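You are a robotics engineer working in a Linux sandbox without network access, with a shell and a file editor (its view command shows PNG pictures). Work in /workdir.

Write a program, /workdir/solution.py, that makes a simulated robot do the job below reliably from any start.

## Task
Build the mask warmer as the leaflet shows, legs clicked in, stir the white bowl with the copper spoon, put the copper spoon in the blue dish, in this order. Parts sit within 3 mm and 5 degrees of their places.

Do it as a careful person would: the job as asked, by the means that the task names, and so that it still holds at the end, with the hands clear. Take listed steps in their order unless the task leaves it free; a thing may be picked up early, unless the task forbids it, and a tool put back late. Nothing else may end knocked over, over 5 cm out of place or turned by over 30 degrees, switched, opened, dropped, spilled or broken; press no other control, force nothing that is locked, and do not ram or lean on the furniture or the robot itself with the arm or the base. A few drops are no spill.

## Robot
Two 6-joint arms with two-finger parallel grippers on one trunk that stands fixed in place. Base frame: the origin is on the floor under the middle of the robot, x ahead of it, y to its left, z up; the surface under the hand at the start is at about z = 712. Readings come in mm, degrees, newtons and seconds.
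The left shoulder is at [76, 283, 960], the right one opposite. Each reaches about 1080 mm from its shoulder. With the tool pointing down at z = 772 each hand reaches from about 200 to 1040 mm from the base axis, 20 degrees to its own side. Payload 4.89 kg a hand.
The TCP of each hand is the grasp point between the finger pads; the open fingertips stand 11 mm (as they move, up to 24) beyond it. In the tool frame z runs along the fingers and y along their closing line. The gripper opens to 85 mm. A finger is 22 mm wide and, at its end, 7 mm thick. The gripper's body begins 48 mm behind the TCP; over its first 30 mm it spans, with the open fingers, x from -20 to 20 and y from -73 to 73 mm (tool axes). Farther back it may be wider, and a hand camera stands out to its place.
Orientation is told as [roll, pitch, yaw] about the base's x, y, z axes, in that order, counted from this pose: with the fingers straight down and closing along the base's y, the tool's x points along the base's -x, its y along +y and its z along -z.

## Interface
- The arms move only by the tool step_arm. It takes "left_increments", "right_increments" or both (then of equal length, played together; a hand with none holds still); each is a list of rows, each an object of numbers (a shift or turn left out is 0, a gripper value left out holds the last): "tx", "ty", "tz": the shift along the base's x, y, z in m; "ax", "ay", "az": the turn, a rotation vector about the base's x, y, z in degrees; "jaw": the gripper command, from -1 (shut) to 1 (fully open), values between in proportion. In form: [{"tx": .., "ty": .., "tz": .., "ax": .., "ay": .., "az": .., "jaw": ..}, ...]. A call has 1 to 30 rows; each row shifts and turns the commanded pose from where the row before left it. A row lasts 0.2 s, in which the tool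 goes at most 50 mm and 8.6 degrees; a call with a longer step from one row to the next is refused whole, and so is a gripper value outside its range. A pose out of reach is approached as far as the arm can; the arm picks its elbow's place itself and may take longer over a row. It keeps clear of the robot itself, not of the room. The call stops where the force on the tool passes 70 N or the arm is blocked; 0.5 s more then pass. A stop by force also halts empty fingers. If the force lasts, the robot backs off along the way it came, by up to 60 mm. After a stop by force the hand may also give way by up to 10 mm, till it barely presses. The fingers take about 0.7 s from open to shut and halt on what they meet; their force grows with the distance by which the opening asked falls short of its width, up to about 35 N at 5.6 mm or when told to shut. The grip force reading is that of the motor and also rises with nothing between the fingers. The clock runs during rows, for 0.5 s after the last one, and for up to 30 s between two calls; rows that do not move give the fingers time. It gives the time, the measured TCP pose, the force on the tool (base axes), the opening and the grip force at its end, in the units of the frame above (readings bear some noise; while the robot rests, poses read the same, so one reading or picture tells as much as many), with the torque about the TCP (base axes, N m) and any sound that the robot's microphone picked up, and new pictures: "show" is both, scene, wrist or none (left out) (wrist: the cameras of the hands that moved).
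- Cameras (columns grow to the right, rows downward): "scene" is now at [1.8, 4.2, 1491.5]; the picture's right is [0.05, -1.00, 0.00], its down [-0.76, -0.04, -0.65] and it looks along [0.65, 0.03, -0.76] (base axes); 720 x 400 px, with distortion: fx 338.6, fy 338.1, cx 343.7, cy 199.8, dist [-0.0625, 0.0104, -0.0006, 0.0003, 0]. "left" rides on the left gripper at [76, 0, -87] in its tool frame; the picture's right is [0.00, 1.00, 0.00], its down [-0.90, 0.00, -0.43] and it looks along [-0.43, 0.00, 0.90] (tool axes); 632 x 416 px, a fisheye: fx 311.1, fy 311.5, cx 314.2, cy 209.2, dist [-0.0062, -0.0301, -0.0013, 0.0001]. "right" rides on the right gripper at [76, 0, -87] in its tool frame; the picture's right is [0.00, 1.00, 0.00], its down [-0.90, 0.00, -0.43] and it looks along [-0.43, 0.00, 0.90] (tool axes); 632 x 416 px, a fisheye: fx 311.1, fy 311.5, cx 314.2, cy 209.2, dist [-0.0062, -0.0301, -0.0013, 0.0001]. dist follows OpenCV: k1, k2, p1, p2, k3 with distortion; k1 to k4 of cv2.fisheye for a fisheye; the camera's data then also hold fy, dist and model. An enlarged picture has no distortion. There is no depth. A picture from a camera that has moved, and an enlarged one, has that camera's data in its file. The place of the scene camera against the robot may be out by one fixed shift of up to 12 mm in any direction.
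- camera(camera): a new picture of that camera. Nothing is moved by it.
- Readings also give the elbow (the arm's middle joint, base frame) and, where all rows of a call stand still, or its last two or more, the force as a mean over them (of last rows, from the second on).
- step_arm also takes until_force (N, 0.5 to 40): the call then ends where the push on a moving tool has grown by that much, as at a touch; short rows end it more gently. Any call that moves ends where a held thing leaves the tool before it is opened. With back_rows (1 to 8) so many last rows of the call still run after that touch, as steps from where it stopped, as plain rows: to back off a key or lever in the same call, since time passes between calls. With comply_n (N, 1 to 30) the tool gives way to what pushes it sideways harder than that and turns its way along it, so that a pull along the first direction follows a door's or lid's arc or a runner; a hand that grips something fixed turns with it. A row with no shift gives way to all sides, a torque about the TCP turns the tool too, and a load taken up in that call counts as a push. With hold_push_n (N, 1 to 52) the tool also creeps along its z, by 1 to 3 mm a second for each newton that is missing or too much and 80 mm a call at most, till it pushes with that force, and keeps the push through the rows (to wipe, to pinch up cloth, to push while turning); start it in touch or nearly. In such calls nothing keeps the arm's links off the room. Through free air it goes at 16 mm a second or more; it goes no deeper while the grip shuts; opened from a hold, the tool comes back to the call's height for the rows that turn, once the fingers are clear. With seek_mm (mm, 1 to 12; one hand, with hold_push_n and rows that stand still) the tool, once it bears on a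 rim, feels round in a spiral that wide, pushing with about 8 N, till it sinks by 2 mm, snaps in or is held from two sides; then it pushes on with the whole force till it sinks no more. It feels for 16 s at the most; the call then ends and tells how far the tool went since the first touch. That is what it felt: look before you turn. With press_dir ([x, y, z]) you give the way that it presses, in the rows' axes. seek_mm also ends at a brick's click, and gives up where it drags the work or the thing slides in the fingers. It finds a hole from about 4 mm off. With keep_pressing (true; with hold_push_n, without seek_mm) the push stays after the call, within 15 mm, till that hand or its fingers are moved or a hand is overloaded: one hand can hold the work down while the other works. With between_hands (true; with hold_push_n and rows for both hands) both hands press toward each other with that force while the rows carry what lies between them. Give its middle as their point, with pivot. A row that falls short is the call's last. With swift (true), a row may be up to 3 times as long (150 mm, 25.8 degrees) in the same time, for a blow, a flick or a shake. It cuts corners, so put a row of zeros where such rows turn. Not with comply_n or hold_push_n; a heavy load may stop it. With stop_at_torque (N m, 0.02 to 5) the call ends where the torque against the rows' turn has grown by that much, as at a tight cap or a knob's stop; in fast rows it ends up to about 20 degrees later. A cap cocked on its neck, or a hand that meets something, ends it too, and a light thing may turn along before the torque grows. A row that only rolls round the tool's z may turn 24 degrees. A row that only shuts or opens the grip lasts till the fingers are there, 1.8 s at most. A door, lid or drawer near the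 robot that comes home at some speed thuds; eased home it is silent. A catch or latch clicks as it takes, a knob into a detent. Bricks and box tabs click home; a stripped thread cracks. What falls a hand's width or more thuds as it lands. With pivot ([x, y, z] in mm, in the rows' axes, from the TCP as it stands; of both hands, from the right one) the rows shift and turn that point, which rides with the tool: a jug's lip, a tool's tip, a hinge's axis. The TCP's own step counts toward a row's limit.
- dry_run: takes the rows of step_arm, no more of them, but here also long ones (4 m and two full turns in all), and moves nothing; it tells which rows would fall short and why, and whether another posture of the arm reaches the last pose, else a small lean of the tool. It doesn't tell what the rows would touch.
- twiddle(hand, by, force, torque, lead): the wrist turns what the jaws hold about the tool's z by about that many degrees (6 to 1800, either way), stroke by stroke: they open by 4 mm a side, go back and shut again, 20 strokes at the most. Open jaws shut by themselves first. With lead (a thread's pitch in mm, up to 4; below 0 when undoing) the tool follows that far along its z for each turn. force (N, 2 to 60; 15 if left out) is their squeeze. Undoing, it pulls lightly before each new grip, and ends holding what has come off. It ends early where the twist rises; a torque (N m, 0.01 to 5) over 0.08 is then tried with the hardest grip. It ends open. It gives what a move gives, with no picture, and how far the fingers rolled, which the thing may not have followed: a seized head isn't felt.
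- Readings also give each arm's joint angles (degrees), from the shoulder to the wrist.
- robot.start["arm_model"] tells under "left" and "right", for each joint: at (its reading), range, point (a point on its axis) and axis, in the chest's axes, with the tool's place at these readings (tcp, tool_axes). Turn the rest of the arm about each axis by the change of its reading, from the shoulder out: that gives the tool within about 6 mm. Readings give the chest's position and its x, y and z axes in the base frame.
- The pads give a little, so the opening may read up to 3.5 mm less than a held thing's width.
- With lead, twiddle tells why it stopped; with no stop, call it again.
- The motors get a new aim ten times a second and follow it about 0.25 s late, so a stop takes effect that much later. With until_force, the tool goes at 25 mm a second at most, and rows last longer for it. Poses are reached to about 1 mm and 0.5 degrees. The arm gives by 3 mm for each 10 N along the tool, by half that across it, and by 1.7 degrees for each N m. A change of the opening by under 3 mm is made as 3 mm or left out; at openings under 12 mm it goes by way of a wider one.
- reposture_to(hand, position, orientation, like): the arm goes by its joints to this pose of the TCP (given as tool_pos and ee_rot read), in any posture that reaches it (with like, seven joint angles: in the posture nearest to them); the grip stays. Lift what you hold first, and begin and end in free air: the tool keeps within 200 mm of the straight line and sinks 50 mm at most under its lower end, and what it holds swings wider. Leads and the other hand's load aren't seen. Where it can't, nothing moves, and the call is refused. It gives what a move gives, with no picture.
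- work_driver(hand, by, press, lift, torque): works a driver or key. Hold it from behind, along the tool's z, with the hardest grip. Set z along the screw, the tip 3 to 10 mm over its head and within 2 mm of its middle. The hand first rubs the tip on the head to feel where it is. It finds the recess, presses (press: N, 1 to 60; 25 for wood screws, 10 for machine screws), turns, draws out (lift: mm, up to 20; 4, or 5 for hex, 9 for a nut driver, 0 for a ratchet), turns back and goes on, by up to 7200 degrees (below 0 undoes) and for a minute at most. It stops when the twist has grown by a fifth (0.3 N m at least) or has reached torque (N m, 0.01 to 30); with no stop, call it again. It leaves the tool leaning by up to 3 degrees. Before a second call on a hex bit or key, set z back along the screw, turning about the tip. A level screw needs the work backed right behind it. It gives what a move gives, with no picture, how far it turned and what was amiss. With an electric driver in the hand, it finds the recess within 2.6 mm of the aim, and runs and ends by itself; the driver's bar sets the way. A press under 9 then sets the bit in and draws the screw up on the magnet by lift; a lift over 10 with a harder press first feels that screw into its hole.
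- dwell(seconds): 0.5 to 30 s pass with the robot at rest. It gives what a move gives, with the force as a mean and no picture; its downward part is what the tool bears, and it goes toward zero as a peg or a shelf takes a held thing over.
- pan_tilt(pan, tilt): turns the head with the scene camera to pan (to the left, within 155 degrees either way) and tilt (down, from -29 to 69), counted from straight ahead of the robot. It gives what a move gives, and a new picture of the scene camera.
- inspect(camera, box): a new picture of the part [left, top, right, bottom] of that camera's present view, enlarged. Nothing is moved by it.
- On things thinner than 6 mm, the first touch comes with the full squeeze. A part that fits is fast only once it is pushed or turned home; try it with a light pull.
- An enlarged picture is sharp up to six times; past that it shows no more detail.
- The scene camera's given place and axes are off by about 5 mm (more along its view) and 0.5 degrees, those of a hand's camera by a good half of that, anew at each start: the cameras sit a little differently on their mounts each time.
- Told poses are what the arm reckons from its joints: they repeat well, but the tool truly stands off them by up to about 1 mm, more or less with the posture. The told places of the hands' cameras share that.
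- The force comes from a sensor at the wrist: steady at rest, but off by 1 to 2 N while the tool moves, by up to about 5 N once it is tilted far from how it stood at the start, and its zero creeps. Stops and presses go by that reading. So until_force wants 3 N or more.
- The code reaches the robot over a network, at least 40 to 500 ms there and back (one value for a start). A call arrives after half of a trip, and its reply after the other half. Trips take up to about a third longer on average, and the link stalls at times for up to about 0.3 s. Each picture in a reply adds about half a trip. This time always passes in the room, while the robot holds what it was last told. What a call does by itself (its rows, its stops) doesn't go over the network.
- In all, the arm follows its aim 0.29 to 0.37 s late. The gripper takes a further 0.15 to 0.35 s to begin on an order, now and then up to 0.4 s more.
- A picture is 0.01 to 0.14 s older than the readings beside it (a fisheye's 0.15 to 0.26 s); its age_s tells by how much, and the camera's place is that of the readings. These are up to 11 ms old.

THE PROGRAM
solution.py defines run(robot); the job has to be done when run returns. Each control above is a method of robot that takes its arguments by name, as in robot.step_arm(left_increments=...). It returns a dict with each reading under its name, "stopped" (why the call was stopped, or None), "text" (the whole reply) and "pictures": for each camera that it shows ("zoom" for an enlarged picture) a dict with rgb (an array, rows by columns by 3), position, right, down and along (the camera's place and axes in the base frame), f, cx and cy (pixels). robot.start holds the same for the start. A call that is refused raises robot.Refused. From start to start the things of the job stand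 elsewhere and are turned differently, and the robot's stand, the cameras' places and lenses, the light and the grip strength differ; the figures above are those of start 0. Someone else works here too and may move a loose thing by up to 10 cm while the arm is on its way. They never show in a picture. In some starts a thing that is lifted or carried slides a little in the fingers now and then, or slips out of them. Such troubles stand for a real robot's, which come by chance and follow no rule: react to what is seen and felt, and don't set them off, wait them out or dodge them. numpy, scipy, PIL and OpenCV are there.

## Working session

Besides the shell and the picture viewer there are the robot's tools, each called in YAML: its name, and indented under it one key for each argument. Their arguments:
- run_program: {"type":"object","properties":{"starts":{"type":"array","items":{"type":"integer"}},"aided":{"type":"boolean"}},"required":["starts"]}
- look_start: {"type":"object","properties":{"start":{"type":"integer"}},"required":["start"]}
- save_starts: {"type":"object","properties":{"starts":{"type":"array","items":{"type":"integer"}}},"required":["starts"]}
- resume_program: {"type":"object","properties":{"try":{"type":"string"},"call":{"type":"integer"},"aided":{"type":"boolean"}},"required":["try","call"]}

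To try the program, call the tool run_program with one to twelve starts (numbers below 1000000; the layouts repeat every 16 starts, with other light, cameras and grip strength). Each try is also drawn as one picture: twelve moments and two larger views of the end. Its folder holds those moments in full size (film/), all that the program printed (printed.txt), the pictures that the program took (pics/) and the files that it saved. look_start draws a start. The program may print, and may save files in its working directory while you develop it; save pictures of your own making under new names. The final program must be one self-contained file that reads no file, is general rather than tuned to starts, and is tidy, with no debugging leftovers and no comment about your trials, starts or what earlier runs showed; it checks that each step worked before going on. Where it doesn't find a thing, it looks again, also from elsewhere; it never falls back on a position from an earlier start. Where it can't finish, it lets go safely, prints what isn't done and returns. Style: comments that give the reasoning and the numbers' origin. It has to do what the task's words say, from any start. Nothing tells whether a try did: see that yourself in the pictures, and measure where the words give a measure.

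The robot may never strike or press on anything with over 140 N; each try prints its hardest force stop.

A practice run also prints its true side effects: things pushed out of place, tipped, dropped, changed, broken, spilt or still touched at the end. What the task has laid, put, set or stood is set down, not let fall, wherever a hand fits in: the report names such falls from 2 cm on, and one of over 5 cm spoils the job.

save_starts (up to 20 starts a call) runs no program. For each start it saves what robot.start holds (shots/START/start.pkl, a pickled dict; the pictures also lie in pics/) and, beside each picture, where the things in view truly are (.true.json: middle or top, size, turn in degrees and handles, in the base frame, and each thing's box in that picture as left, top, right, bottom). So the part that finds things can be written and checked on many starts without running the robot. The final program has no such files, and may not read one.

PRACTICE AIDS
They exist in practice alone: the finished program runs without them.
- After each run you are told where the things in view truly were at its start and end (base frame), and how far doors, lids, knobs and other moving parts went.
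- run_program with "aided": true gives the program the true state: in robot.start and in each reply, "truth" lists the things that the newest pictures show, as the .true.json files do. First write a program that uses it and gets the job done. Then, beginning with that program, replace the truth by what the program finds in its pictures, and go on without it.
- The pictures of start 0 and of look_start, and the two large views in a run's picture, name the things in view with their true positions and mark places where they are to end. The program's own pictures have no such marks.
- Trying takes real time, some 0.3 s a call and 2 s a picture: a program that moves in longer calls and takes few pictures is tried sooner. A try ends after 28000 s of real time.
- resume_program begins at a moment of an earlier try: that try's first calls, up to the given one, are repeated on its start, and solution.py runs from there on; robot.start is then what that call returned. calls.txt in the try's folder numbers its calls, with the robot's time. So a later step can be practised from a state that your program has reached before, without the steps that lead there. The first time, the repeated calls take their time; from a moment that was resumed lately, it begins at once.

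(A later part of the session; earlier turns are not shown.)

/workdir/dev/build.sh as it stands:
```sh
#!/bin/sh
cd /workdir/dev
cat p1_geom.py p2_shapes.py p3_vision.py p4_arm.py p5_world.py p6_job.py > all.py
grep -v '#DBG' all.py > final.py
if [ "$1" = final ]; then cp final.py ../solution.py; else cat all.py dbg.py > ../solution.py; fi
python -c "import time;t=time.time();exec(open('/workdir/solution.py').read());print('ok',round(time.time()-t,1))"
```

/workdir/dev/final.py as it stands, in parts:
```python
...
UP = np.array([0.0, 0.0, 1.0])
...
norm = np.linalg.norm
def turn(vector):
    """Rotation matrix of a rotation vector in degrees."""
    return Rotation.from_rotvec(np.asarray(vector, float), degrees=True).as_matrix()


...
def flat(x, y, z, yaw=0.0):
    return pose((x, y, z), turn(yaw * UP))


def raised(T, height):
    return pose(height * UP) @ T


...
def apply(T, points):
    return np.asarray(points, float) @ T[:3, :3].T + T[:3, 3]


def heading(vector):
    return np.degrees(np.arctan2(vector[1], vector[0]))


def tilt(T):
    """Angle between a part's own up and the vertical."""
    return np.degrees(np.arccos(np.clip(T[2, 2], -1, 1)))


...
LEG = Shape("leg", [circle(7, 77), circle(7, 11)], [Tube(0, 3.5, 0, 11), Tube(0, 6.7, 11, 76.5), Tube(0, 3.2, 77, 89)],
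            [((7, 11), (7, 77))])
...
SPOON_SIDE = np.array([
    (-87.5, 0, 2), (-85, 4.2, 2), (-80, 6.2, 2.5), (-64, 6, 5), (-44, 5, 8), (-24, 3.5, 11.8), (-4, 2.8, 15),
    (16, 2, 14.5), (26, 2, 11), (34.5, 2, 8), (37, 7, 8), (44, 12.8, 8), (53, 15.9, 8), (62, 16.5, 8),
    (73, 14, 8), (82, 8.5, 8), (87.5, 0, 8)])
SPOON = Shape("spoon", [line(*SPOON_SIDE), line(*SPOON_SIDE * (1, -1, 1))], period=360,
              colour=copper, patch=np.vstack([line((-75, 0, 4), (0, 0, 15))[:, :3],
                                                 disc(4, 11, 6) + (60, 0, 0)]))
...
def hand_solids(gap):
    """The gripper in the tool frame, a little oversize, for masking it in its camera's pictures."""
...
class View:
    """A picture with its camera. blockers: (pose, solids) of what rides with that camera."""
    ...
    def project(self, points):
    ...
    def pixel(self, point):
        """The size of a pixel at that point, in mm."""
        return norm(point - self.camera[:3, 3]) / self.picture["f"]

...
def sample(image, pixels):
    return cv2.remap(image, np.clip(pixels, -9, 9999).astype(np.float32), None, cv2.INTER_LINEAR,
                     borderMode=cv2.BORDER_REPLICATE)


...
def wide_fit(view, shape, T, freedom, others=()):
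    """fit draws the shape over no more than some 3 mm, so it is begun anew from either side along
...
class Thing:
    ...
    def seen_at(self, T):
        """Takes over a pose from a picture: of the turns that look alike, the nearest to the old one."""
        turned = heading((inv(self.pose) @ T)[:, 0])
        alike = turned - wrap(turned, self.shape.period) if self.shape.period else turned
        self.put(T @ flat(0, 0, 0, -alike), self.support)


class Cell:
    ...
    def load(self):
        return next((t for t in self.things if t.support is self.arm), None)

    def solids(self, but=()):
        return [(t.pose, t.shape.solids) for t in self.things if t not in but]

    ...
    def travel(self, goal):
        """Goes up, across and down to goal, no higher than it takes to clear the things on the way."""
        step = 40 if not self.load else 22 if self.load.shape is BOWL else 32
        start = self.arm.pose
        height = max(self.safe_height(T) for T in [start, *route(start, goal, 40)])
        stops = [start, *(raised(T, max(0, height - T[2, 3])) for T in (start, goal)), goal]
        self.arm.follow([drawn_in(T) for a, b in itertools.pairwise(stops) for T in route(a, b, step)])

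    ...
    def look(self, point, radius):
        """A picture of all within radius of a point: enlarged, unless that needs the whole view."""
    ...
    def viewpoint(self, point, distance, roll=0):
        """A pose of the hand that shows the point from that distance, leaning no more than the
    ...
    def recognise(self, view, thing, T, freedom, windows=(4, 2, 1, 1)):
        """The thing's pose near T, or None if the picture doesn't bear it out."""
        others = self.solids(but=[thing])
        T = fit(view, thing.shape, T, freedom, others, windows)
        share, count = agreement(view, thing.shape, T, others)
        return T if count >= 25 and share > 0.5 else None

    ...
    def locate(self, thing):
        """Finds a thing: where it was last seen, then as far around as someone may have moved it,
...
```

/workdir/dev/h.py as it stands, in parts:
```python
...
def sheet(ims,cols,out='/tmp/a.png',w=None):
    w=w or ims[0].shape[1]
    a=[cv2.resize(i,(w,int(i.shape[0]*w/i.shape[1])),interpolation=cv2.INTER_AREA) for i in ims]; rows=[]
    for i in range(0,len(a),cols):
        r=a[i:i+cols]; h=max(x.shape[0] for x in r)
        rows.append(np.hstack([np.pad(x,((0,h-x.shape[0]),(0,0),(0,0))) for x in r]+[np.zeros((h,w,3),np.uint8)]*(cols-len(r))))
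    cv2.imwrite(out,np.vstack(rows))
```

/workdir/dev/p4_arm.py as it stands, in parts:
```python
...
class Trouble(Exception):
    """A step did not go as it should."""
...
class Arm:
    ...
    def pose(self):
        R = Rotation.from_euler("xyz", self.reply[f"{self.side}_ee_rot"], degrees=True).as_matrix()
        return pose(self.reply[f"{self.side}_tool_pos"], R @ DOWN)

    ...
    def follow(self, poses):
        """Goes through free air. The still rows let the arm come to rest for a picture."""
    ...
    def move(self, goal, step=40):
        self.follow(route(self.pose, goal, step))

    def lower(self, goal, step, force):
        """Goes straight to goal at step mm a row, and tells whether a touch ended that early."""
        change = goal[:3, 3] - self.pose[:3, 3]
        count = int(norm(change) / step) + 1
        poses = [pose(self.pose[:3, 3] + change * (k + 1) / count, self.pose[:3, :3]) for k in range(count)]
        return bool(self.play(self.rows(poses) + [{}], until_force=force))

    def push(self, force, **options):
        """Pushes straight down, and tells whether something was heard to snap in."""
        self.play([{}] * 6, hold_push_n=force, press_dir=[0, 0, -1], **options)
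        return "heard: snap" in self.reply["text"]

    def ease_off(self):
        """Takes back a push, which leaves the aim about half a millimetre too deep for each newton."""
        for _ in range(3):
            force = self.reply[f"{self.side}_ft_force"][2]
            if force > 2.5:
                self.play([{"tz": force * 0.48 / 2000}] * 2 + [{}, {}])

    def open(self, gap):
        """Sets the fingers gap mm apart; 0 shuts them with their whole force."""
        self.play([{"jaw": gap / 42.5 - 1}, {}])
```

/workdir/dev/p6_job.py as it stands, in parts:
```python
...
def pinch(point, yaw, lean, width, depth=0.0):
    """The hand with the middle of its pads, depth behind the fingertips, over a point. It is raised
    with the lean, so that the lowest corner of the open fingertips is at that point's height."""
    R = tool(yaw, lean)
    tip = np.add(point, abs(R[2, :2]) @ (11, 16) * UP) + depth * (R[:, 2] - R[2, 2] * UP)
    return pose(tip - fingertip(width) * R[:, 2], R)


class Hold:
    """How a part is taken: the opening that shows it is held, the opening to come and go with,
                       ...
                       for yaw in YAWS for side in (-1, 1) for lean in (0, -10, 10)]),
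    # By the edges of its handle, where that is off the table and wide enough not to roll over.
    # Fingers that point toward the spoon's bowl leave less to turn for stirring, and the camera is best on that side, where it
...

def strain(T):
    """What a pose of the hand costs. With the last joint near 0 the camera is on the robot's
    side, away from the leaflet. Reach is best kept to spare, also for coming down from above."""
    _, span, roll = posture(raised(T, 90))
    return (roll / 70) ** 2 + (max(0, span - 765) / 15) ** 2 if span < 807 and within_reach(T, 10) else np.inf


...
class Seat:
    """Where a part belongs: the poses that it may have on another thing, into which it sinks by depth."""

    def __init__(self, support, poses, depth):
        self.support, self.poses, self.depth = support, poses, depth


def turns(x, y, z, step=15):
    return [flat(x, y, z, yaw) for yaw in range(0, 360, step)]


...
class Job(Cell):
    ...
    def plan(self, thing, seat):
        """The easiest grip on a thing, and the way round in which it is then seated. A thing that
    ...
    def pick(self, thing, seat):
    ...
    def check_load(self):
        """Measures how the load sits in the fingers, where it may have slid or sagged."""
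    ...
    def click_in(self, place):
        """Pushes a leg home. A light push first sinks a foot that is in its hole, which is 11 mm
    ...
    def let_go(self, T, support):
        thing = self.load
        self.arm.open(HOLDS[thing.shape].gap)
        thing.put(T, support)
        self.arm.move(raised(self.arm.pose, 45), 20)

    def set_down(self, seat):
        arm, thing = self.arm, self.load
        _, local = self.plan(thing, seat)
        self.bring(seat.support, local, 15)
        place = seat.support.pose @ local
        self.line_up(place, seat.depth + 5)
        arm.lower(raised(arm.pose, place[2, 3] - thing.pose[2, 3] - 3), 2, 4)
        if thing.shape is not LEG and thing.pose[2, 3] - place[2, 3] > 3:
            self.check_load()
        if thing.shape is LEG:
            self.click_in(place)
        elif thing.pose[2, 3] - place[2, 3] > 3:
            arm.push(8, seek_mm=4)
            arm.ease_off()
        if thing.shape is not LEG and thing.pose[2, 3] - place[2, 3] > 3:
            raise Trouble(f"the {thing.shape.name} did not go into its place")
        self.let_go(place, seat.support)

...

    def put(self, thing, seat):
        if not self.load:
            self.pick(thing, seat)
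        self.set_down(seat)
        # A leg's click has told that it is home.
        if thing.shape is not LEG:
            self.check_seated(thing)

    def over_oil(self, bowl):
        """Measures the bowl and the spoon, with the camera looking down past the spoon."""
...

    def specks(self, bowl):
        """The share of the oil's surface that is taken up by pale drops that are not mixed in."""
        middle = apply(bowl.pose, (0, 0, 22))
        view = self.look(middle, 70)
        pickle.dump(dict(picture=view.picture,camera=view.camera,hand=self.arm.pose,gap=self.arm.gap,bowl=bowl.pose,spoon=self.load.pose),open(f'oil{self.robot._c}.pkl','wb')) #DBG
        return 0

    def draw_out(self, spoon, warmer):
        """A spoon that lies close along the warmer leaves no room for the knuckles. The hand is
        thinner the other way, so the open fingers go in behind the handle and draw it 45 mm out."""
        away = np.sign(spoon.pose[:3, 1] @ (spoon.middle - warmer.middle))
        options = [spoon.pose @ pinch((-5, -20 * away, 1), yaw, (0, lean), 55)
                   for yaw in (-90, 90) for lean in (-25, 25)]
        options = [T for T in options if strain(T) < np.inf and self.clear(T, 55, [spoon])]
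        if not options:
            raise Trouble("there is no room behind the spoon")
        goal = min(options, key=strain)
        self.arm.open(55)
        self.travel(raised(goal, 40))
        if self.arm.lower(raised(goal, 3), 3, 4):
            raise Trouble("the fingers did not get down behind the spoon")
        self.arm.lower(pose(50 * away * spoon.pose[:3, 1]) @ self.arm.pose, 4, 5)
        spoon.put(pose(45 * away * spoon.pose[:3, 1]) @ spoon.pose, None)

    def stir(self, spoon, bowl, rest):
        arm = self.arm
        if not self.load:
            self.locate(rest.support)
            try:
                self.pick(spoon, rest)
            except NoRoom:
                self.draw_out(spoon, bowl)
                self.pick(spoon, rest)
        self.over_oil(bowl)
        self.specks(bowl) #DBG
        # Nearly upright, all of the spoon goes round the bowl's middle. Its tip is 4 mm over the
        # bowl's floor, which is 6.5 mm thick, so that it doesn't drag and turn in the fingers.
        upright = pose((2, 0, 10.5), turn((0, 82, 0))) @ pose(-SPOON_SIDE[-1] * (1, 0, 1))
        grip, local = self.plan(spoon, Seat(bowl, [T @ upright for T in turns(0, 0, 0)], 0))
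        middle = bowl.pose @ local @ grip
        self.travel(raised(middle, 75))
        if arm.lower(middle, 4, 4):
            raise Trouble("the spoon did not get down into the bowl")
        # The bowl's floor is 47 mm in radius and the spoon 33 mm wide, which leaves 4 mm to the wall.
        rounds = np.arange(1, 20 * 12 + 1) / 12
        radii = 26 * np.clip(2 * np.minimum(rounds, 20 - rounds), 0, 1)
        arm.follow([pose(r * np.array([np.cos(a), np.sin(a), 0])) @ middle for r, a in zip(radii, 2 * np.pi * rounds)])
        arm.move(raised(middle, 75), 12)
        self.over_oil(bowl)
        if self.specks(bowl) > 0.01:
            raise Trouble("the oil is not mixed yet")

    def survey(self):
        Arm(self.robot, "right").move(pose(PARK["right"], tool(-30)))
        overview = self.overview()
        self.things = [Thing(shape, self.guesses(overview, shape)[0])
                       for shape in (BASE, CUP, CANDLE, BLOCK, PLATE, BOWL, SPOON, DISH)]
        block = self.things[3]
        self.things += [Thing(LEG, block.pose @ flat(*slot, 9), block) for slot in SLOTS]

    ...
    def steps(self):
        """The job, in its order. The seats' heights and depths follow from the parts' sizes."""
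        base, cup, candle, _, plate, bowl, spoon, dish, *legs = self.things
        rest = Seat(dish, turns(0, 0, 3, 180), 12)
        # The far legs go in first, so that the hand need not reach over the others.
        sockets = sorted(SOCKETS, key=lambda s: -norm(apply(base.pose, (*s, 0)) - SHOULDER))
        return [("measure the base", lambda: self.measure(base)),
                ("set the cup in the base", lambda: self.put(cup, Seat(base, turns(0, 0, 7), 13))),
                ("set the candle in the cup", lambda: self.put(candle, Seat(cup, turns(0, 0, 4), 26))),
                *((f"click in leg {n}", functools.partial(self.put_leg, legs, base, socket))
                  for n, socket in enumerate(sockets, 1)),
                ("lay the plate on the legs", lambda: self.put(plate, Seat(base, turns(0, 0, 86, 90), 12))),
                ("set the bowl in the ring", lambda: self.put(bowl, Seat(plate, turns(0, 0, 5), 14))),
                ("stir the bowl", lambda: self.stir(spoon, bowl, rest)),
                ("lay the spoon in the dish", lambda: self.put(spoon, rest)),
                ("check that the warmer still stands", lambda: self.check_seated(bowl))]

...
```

View /tmp/a.png

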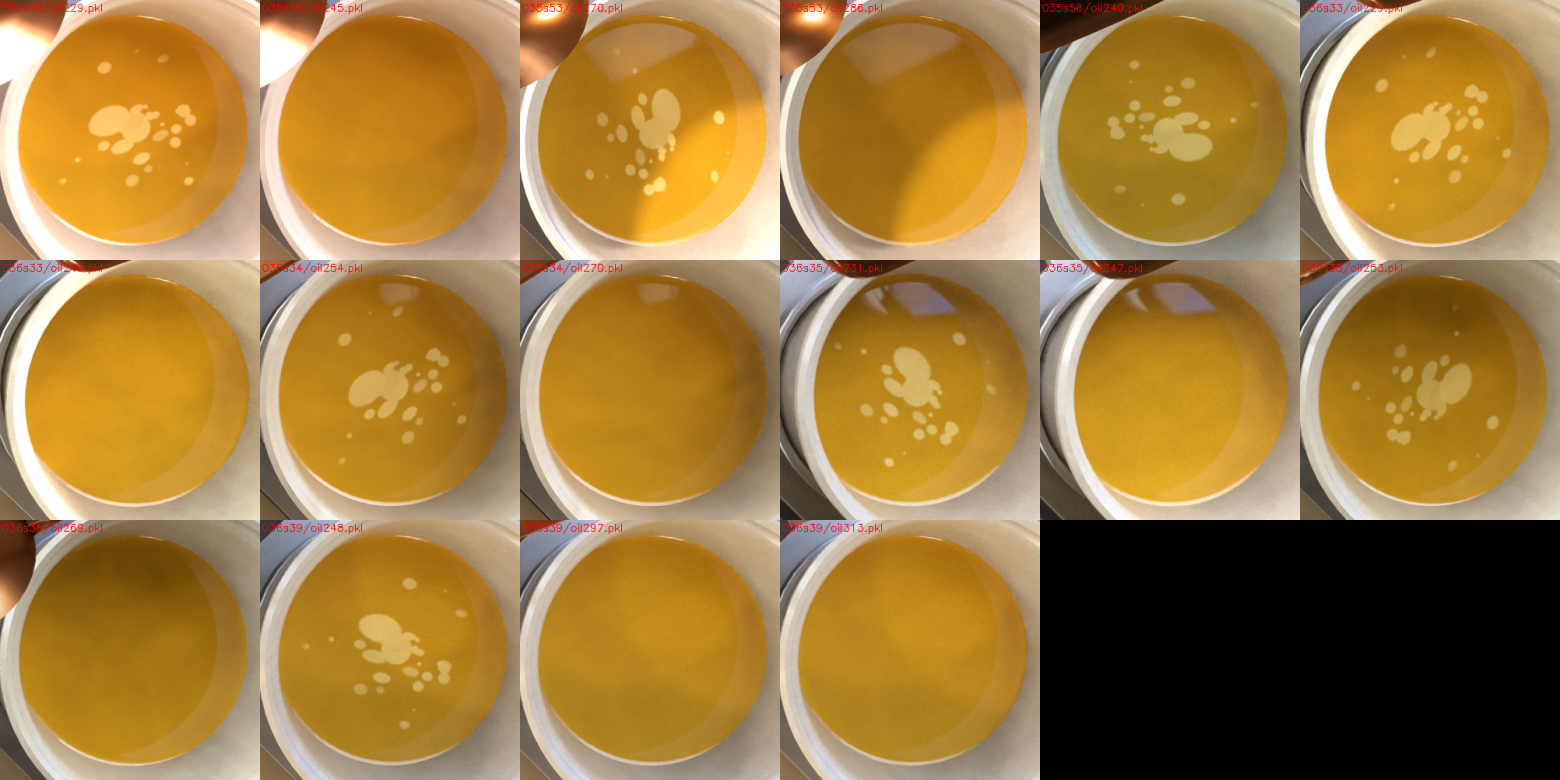

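```bash
cd /workdir/dev; cat > t7.py <<'EOF'
exec(open('h.py').read())
ims=[]
for f in sorted(glob.glob('../runs/*/oil*.pkl')):
    d=pickle.load(open(f,'rb'))
    v=View(d['picture'],[(d['hand'],hand_solids(d['gap']))]); v.camera=d['camera']
    t=np.arange(-40.,40.1,1); g=np.stack([*np.meshgrid(t,t),0*np.add.outer(t,t)],-1)
    L=sample(cv2.GaussianBlur(v.logs,(0,0),0.5/v.pixel(d['bowl'][:3,3])),v.project(g+apply(d['bowl'],(0,0,22))))
    pale=L[...,2]-L[...,0]
    top=cv2.morphologyEx(pale,cv2.MORPH_TOPHAT,cv2.getStructuringElement(cv2.MORPH_ELLIPSE,(21,21)))
    m=norm(g,axis=2)<28
    print(f[8:],[round((top[m]>k).mean(),3) for k in (.1,.15,.2,.3)],np.percentile(top[m],[50,95,99,100]).round(2))
    ims.append(cv2.cvtColor(np.uint8(np.clip(top*400,0,255)*m),cv2.COLOR_GRAY2BGR))
sheet(ims,8,w=160)
EOF
python t7.py
```

```text
035_start48/oil229.pkl [np.float64(0.318), np.float64(0.3), np.float64(0.281), np.float64(0.256)] [0.01 0.8  0.82 0.83]
035_start48/oil245.pkl [np.float64(0.0), np.float64(0.0), np.float64(0.0), np.float64(0.0)] [0.01 0.02 0.03 0.04]
035_start53/oil270.pkl [np.float64(0.325), np.float64(0.299), np.float64(0.28), np.float64(0.257)] [0.03 0.81 0.85 0.97]
035_start53/oil286.pkl [np.float64(0.01), np.float64(0.008), np.float64(0.005), np.float64(0.002)] [0.02 0.05 0.1  0.38]
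035_start56/oil240.pkl [np.float64(0.311), np.float64(0.29), np.float64(0.275), np.float64(0.249)] [0.02 0.72 0.76 0.79]
036_start33/oil229.pkl [np.float64(0.329), np.float64(0.305), np.float64(0.294), np.float64(0.261)] [0.03 0.75 0.85 0.92]
036_start33/oil245.pkl [np.float64(0.0), np.float64(0.0), np.float64(0.0), np.float64(0.0)] [0.02 0.04 0.05 0.07]
036_start34/oil254.pkl [np.float64(0.316), np.float64(0.294), np.float64(0.285), np.float64(0.252)] [0.02 0.75 0.78 0.85]
036_start34/oil270.pkl [np.float64(0.0), np.float64(0.0), np.float64(0.0), np.float64(0.0)] [0.01 0.02 0.03 0.04]
036_start35/oil231.pkl [np.float64(0.339), np.float64(0.315), np.float64(0.296), np.float64(0.271)] [0.04 0.87 0.88 0.89]
036_start35/oil247.pkl [np.float64(0.0), np.float64(0.0), np.float64(0.0), np.float64(0.0)] [0.02 0.04 0.05 0.07]
036_start38/oil253.pkl [np.float64(0.328), np.float64(0.307), np.float64(0.288), np.float64(0.262)] [0.03 0.79 0.81 0.81]
036_start38/oil269.pkl [np.float64(0.0), np.float64(0.0), np.float64(0.0), np.float64(0.0)] [0.02 0.04 0.05 0.06]
036_start39/oil248.pkl [np.float64(0.315), np.float64(0.295), np.float64(0.276), np.float64(0.248)] [0.02 0.74 0.75 0.77]
036_start39/oil297.pkl [np.float64(0.0), np.float64(0.0), np.float64(0.0), np.float64(0.0)] [0.01 0.03 0.04 0.05]
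036_start39/oil313.pkl [np.float64(0.0), np.float64(0.0), np.float64(0.0), np.float64(0.0)] [0.01 0.03 0.04 0.05]
```

```bash
cd /workdir/dev; python - <<'EOF'
import re
s=open('p6_job.py').read()
a=s.index("    # By the edges of its handle, where"); b=s.index("def strain(T):")
s=s[:a]+'''    # By the edges of its handle, where that is wide enough not to roll over. Fingers that point
    # toward the spoon's bowl leave less to turn for stirring, and the camera is best on that side,
    # where it sees the tip. Beside the warmer the hand leans sideways to keep its knuckles off the plate.
    SPOON: Hold(12, 23, [(cost + (side / 7) ** 2 + ((24 - lean) / 6) ** 2,
                          pinch((-50, 0, 0), yaw, (side, way * lean), 12, 6))
                         for cost, yaw, way in ((0, 180, 1), (6, 0, -1))
                         for side in range(-10, 11, 5) for lean in (24, 18, 12, 6)], feel=True),
}


'''+s[b:]
s=s.replace('''    """Where a part belongs: the poses that it may have on another thing, into which it sinks by depth."""

    def __init__(self, support, poses, depth):
        self.support, self.poses, self.depth = support, poses, depth
''','''    """Where a part belongs: the poses that it may have on another thing, into which it sinks by
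    depth. Within slack of the bottom it may be let go."""

    def __init__(self, support, poses, depth, slack=3):
        self.support, self.poses, self.depth, self.slack = support, poses, depth, slack
''')
a=s.index("        if thing.shape is not LEG and thing.pose[2, 3] - place[2, 3] > 3:\n            self.check_load()"); b=s.index("    def put(self, thing, seat):")
s=s[:a]+'''
        def high():
            return thing.pose[2, 3] - place[2, 3] > seat.slack

        if thing.shape is LEG:
            self.click_in(place)
        elif high():
            # It may only have slid down in the fingers.
            self.check_load()
            if high():
                arm.push(8, seek_mm=4)
                arm.ease_off()
            if high():
                raise Trouble(f"the {thing.shape.name} did not go into its place")
        self.let_go(place, seat.support)

    def check_seated(self, thing):
        """The parts of the warmer have to sit within 3 mm and 5 degrees; the spoon has room in its dish."""
        place, play = thing.pose, 3 if thing.shape is SPOON else 1
        self.arm.open(85)
        self.travel(self.viewpoint(thing.middle, 230))
        view = self.look(thing.middle, thing.shape.radius + 40)
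        freedom = play * np.diag([2, 2, 1, 2, 2, 2 if thing.shape.period else 0])
        T = self.recognise(view, thing, wide_fit(view, thing.shape, place, freedom, self.solids([thing])), freedom, (1,))
        if T is None or norm(T[:3, 3] - place[:3, 3]) > 3 * play or tilt(T) > 4 * play:
            raise Trouble(f"the {thing.shape.name} does not sit in its place")
        thing.seen_at(flat(*T[:2, 3], place[2, 3], heading(T[:, 0])))

'''+s[b:]
a=s.index("    def specks(self, bowl):"); b=s.index("    def draw_out(")
s=s[:a]+'''    def specks(self, bowl):
        """The share of the oil's middle that is taken up by pale drops that are not mixed in.
        A drop is 0.8 bluer, in logarithms, than the oil around it and under 21 mm wide."""
        middle = apply(bowl.pose, (0, 0, 22))
        view = self.look(middle, 70)
        pickle.dump(dict(picture=view.picture,camera=view.camera,hand=self.arm.pose,gap=self.arm.gap,bowl=bowl.pose,spoon=self.load.pose),open(f'oil{self.robot._c}.pkl','wb')) #DBG
        ticks = np.arange(-40.0, 41)
        grid = np.stack([*np.meshgrid(ticks, ticks), np.zeros((81, 81))], -1)
        pale = sample(view.logs, view.project(middle + grid)) @ np.float32([-1, 0, 1])
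        drops = cv2.morphologyEx(pale, cv2.MORPH_TOPHAT, cv2.getStructuringElement(cv2.MORPH_ELLIPSE, (21, 21)))
        return np.mean(drops[norm(grid, axis=2) < 28] > 0.25)

'''+s[b:]
a=s.index("    def stir(self, spoon, bowl, rest):"); b=s.index("    def survey(self):")
s=s[:a]+'''    def go_round(self, spoon, bowl, rounds):
        # Nearly upright, all of the spoon goes round the bowl's middle. Its tip is 4 mm over the
        # bowl's floor, which is 6.5 mm thick, so that it doesn't drag and turn in the fingers.
        upright = pose((2, 0, 10.5), turn((0, 82, 0))) @ pose(-SPOON_SIDE[-1] * (1, 0, 1))
        grip, local = self.plan(spoon, Seat(bowl, [T @ upright for T in turns(0, 0, 0)], 0))
        middle = bowl.pose @ local @ grip
        self.travel(raised(middle, 75))
        if self.arm.lower(middle, 4, 4):
            raise Trouble("the spoon did not get down into the bowl")
        # The bowl's floor is 47 mm in radius and the spoon 33 mm wide, which leaves 4 mm to the wall.
        done = np.arange(1, rounds * 12 + 1) / 12
        radii = 26 * np.clip(2 * np.minimum(done, rounds - done), 0, 1)
        self.arm.follow([pose(turn(360 * n * UP) @ (r, 0, 0)) @ middle for r, n in zip(radii, done)])
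        self.arm.move(raised(middle, 75), 12)

    def stir(self, spoon, bowl, rest):
        if not self.load:
            self.locate(rest.support)
            try:
                self.pick(spoon, rest)
            except NoRoom:
                self.draw_out(spoon, bowl)
                self.pick(spoon, rest)
        self.over_oil(bowl)
        specks = [self.specks(bowl)]
        for bout in range(3):
            self.go_round(spoon, bowl, 17)
            self.over_oil(bowl)
            specks.append(self.specks(bowl))
            print('   specks', np.round(specks, 3).tolist()) #DBG
            # A pale patch that one more bout leaves as it was is a window's reflection.
            if specks[-1] < 0.02 or (bout and abs(specks[-1] - specks[-2]) < 0.02):
                return
        raise Trouble("the oil is not mixed yet")

'''+s[b:]
s=s.replace("rest = Seat(dish, turns(0, 0, 3, 180), 12)","rest = Seat(dish, turns(0, 0, 3.5, 180), 12, slack=8)")
s=s.replace("Seat(plate, turns(0, 0, 5), 14))","Seat(plate, turns(0, 0, 5), 14, slack=6))")
open('p6_job.py','w').write(s)
EOF
./build.sh; python t6.py
```

```text
ok 0.4
0 [ 0.41  0.   -0.91] [-26. 790.   5.] 0 [-91. -39. 260.] 21
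      stir [ -7. 701.  75.] max on way 855 dish [-46. 561.   6.]
1 [ 0.41  0.   -0.91] [-23. 766.   5.] 5 [-110.  -37.  253.] 25
      stir [ -4. 729.  70.] max on way 856 dish [-41. 527.   0.]
2 [ 0.1  -0.09 -0.99] [-37. 768.   5.] 0 [-96. -23. 260.] 21
      stir [-35. 542.   1.] max on way 765 dish [-57. 760.  17.]
3 [ 0.41  0.   -0.91] [-28. 762.   5.] 10 [-132.  -20.  244.] 29
      stir [ -9. 743.  79.] max on way 873 dish [-48. 579.  13.]
4 [ 0.31 -0.   -0.95] [-25. 746.   5.] 0 [-90. -42. 260.] 21
      stir [-22. 510.   3.] max on way 741 dish [-44. 766.   2.]
[(np.float64(0.1), True), (np.float64(0.1), False), (np.float64(5.3), False), (np.float64(4.8), False)]
5 [ 0.31 -0.   -0.95] [-32. 682.   6.] 0 [-94. -32. 260.] 21
      stir [-24. 429.  -3.] max on way 678 dish [-52. 761.  10.]
6 [ 0.31 -0.   -0.95] [-32. 728.   5.] 0 [-94. -30. 260.] 21
      stir [-26. 482.  -2.] max on way 723 dish [-53. 757.  10.]
[(np.float64(0.1), True), (np.float64(0.0), False), (np.float64(5.7), False), (np.float64(5.4), True)]
7 [ 0.41 -0.   -0.91] [-29. 735.   5.] 0 [-92. -36. 260.] 21
      stir [-21. 492.  -5.] max on way 730 dish [-47. 704.  12.]
8 [ 0.41  0.   -0.91] [-26. 790.   5.] 0 [-91. -39. 260.] 21
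      stir [ -7. 701.  75.] max on way 855 dish [-44. 591.  -7.]
9 [ 0.31 -0.   -0.95] [-36. 723.   5.] 0 [-96. -24. 260.] 21
      stir [-31. 480.   1.] max on way 719 dish [-55. 729.  16.]
10 [ 0.41  0.   -0.91] [-37. 778.   5.] 5 [-116.   -9.  253.] 25
      stir [-18. 746.  69.] max on way 870 dish [-57. 593.  15.]
11 [ 0.1  -0.   -0.99] [-26. 790.   5.] 0 [-91. -39. 260.] 21
      stir [-24. 565.   2.] max on way 786 dish [-45. 727.   2.]
12 [ 0.41 -0.   -0.91] [-22. 758.   5.] 0 [-87. -47. 260.] 21
      stir [-17. 524.   1.] max on way 754 dish [-41. 738.  -5.]
13 [ 0.1   0.17 -0.98] [-31. 789.   5.] 5 [-114.  -22.  253.] 25
      stir [-26. 594.   2.] max on way 786 dish [-47. 795.  -6.]
14 [ 0.41  0.   -0.91] [-28. 762.   5.] 10 [-132.  -20.  244.] 29
      stir [ -9. 743.  79.] max on way 873 dish [-45. 572.   3.]
15 [ 0.31 -0.   -0.95] [-29. 735.   5.] 0 [-92. -36. 260.] 21
      stir [-21. 487.  -4.] max on way 730 dish [-50. 749.  -4.]
```

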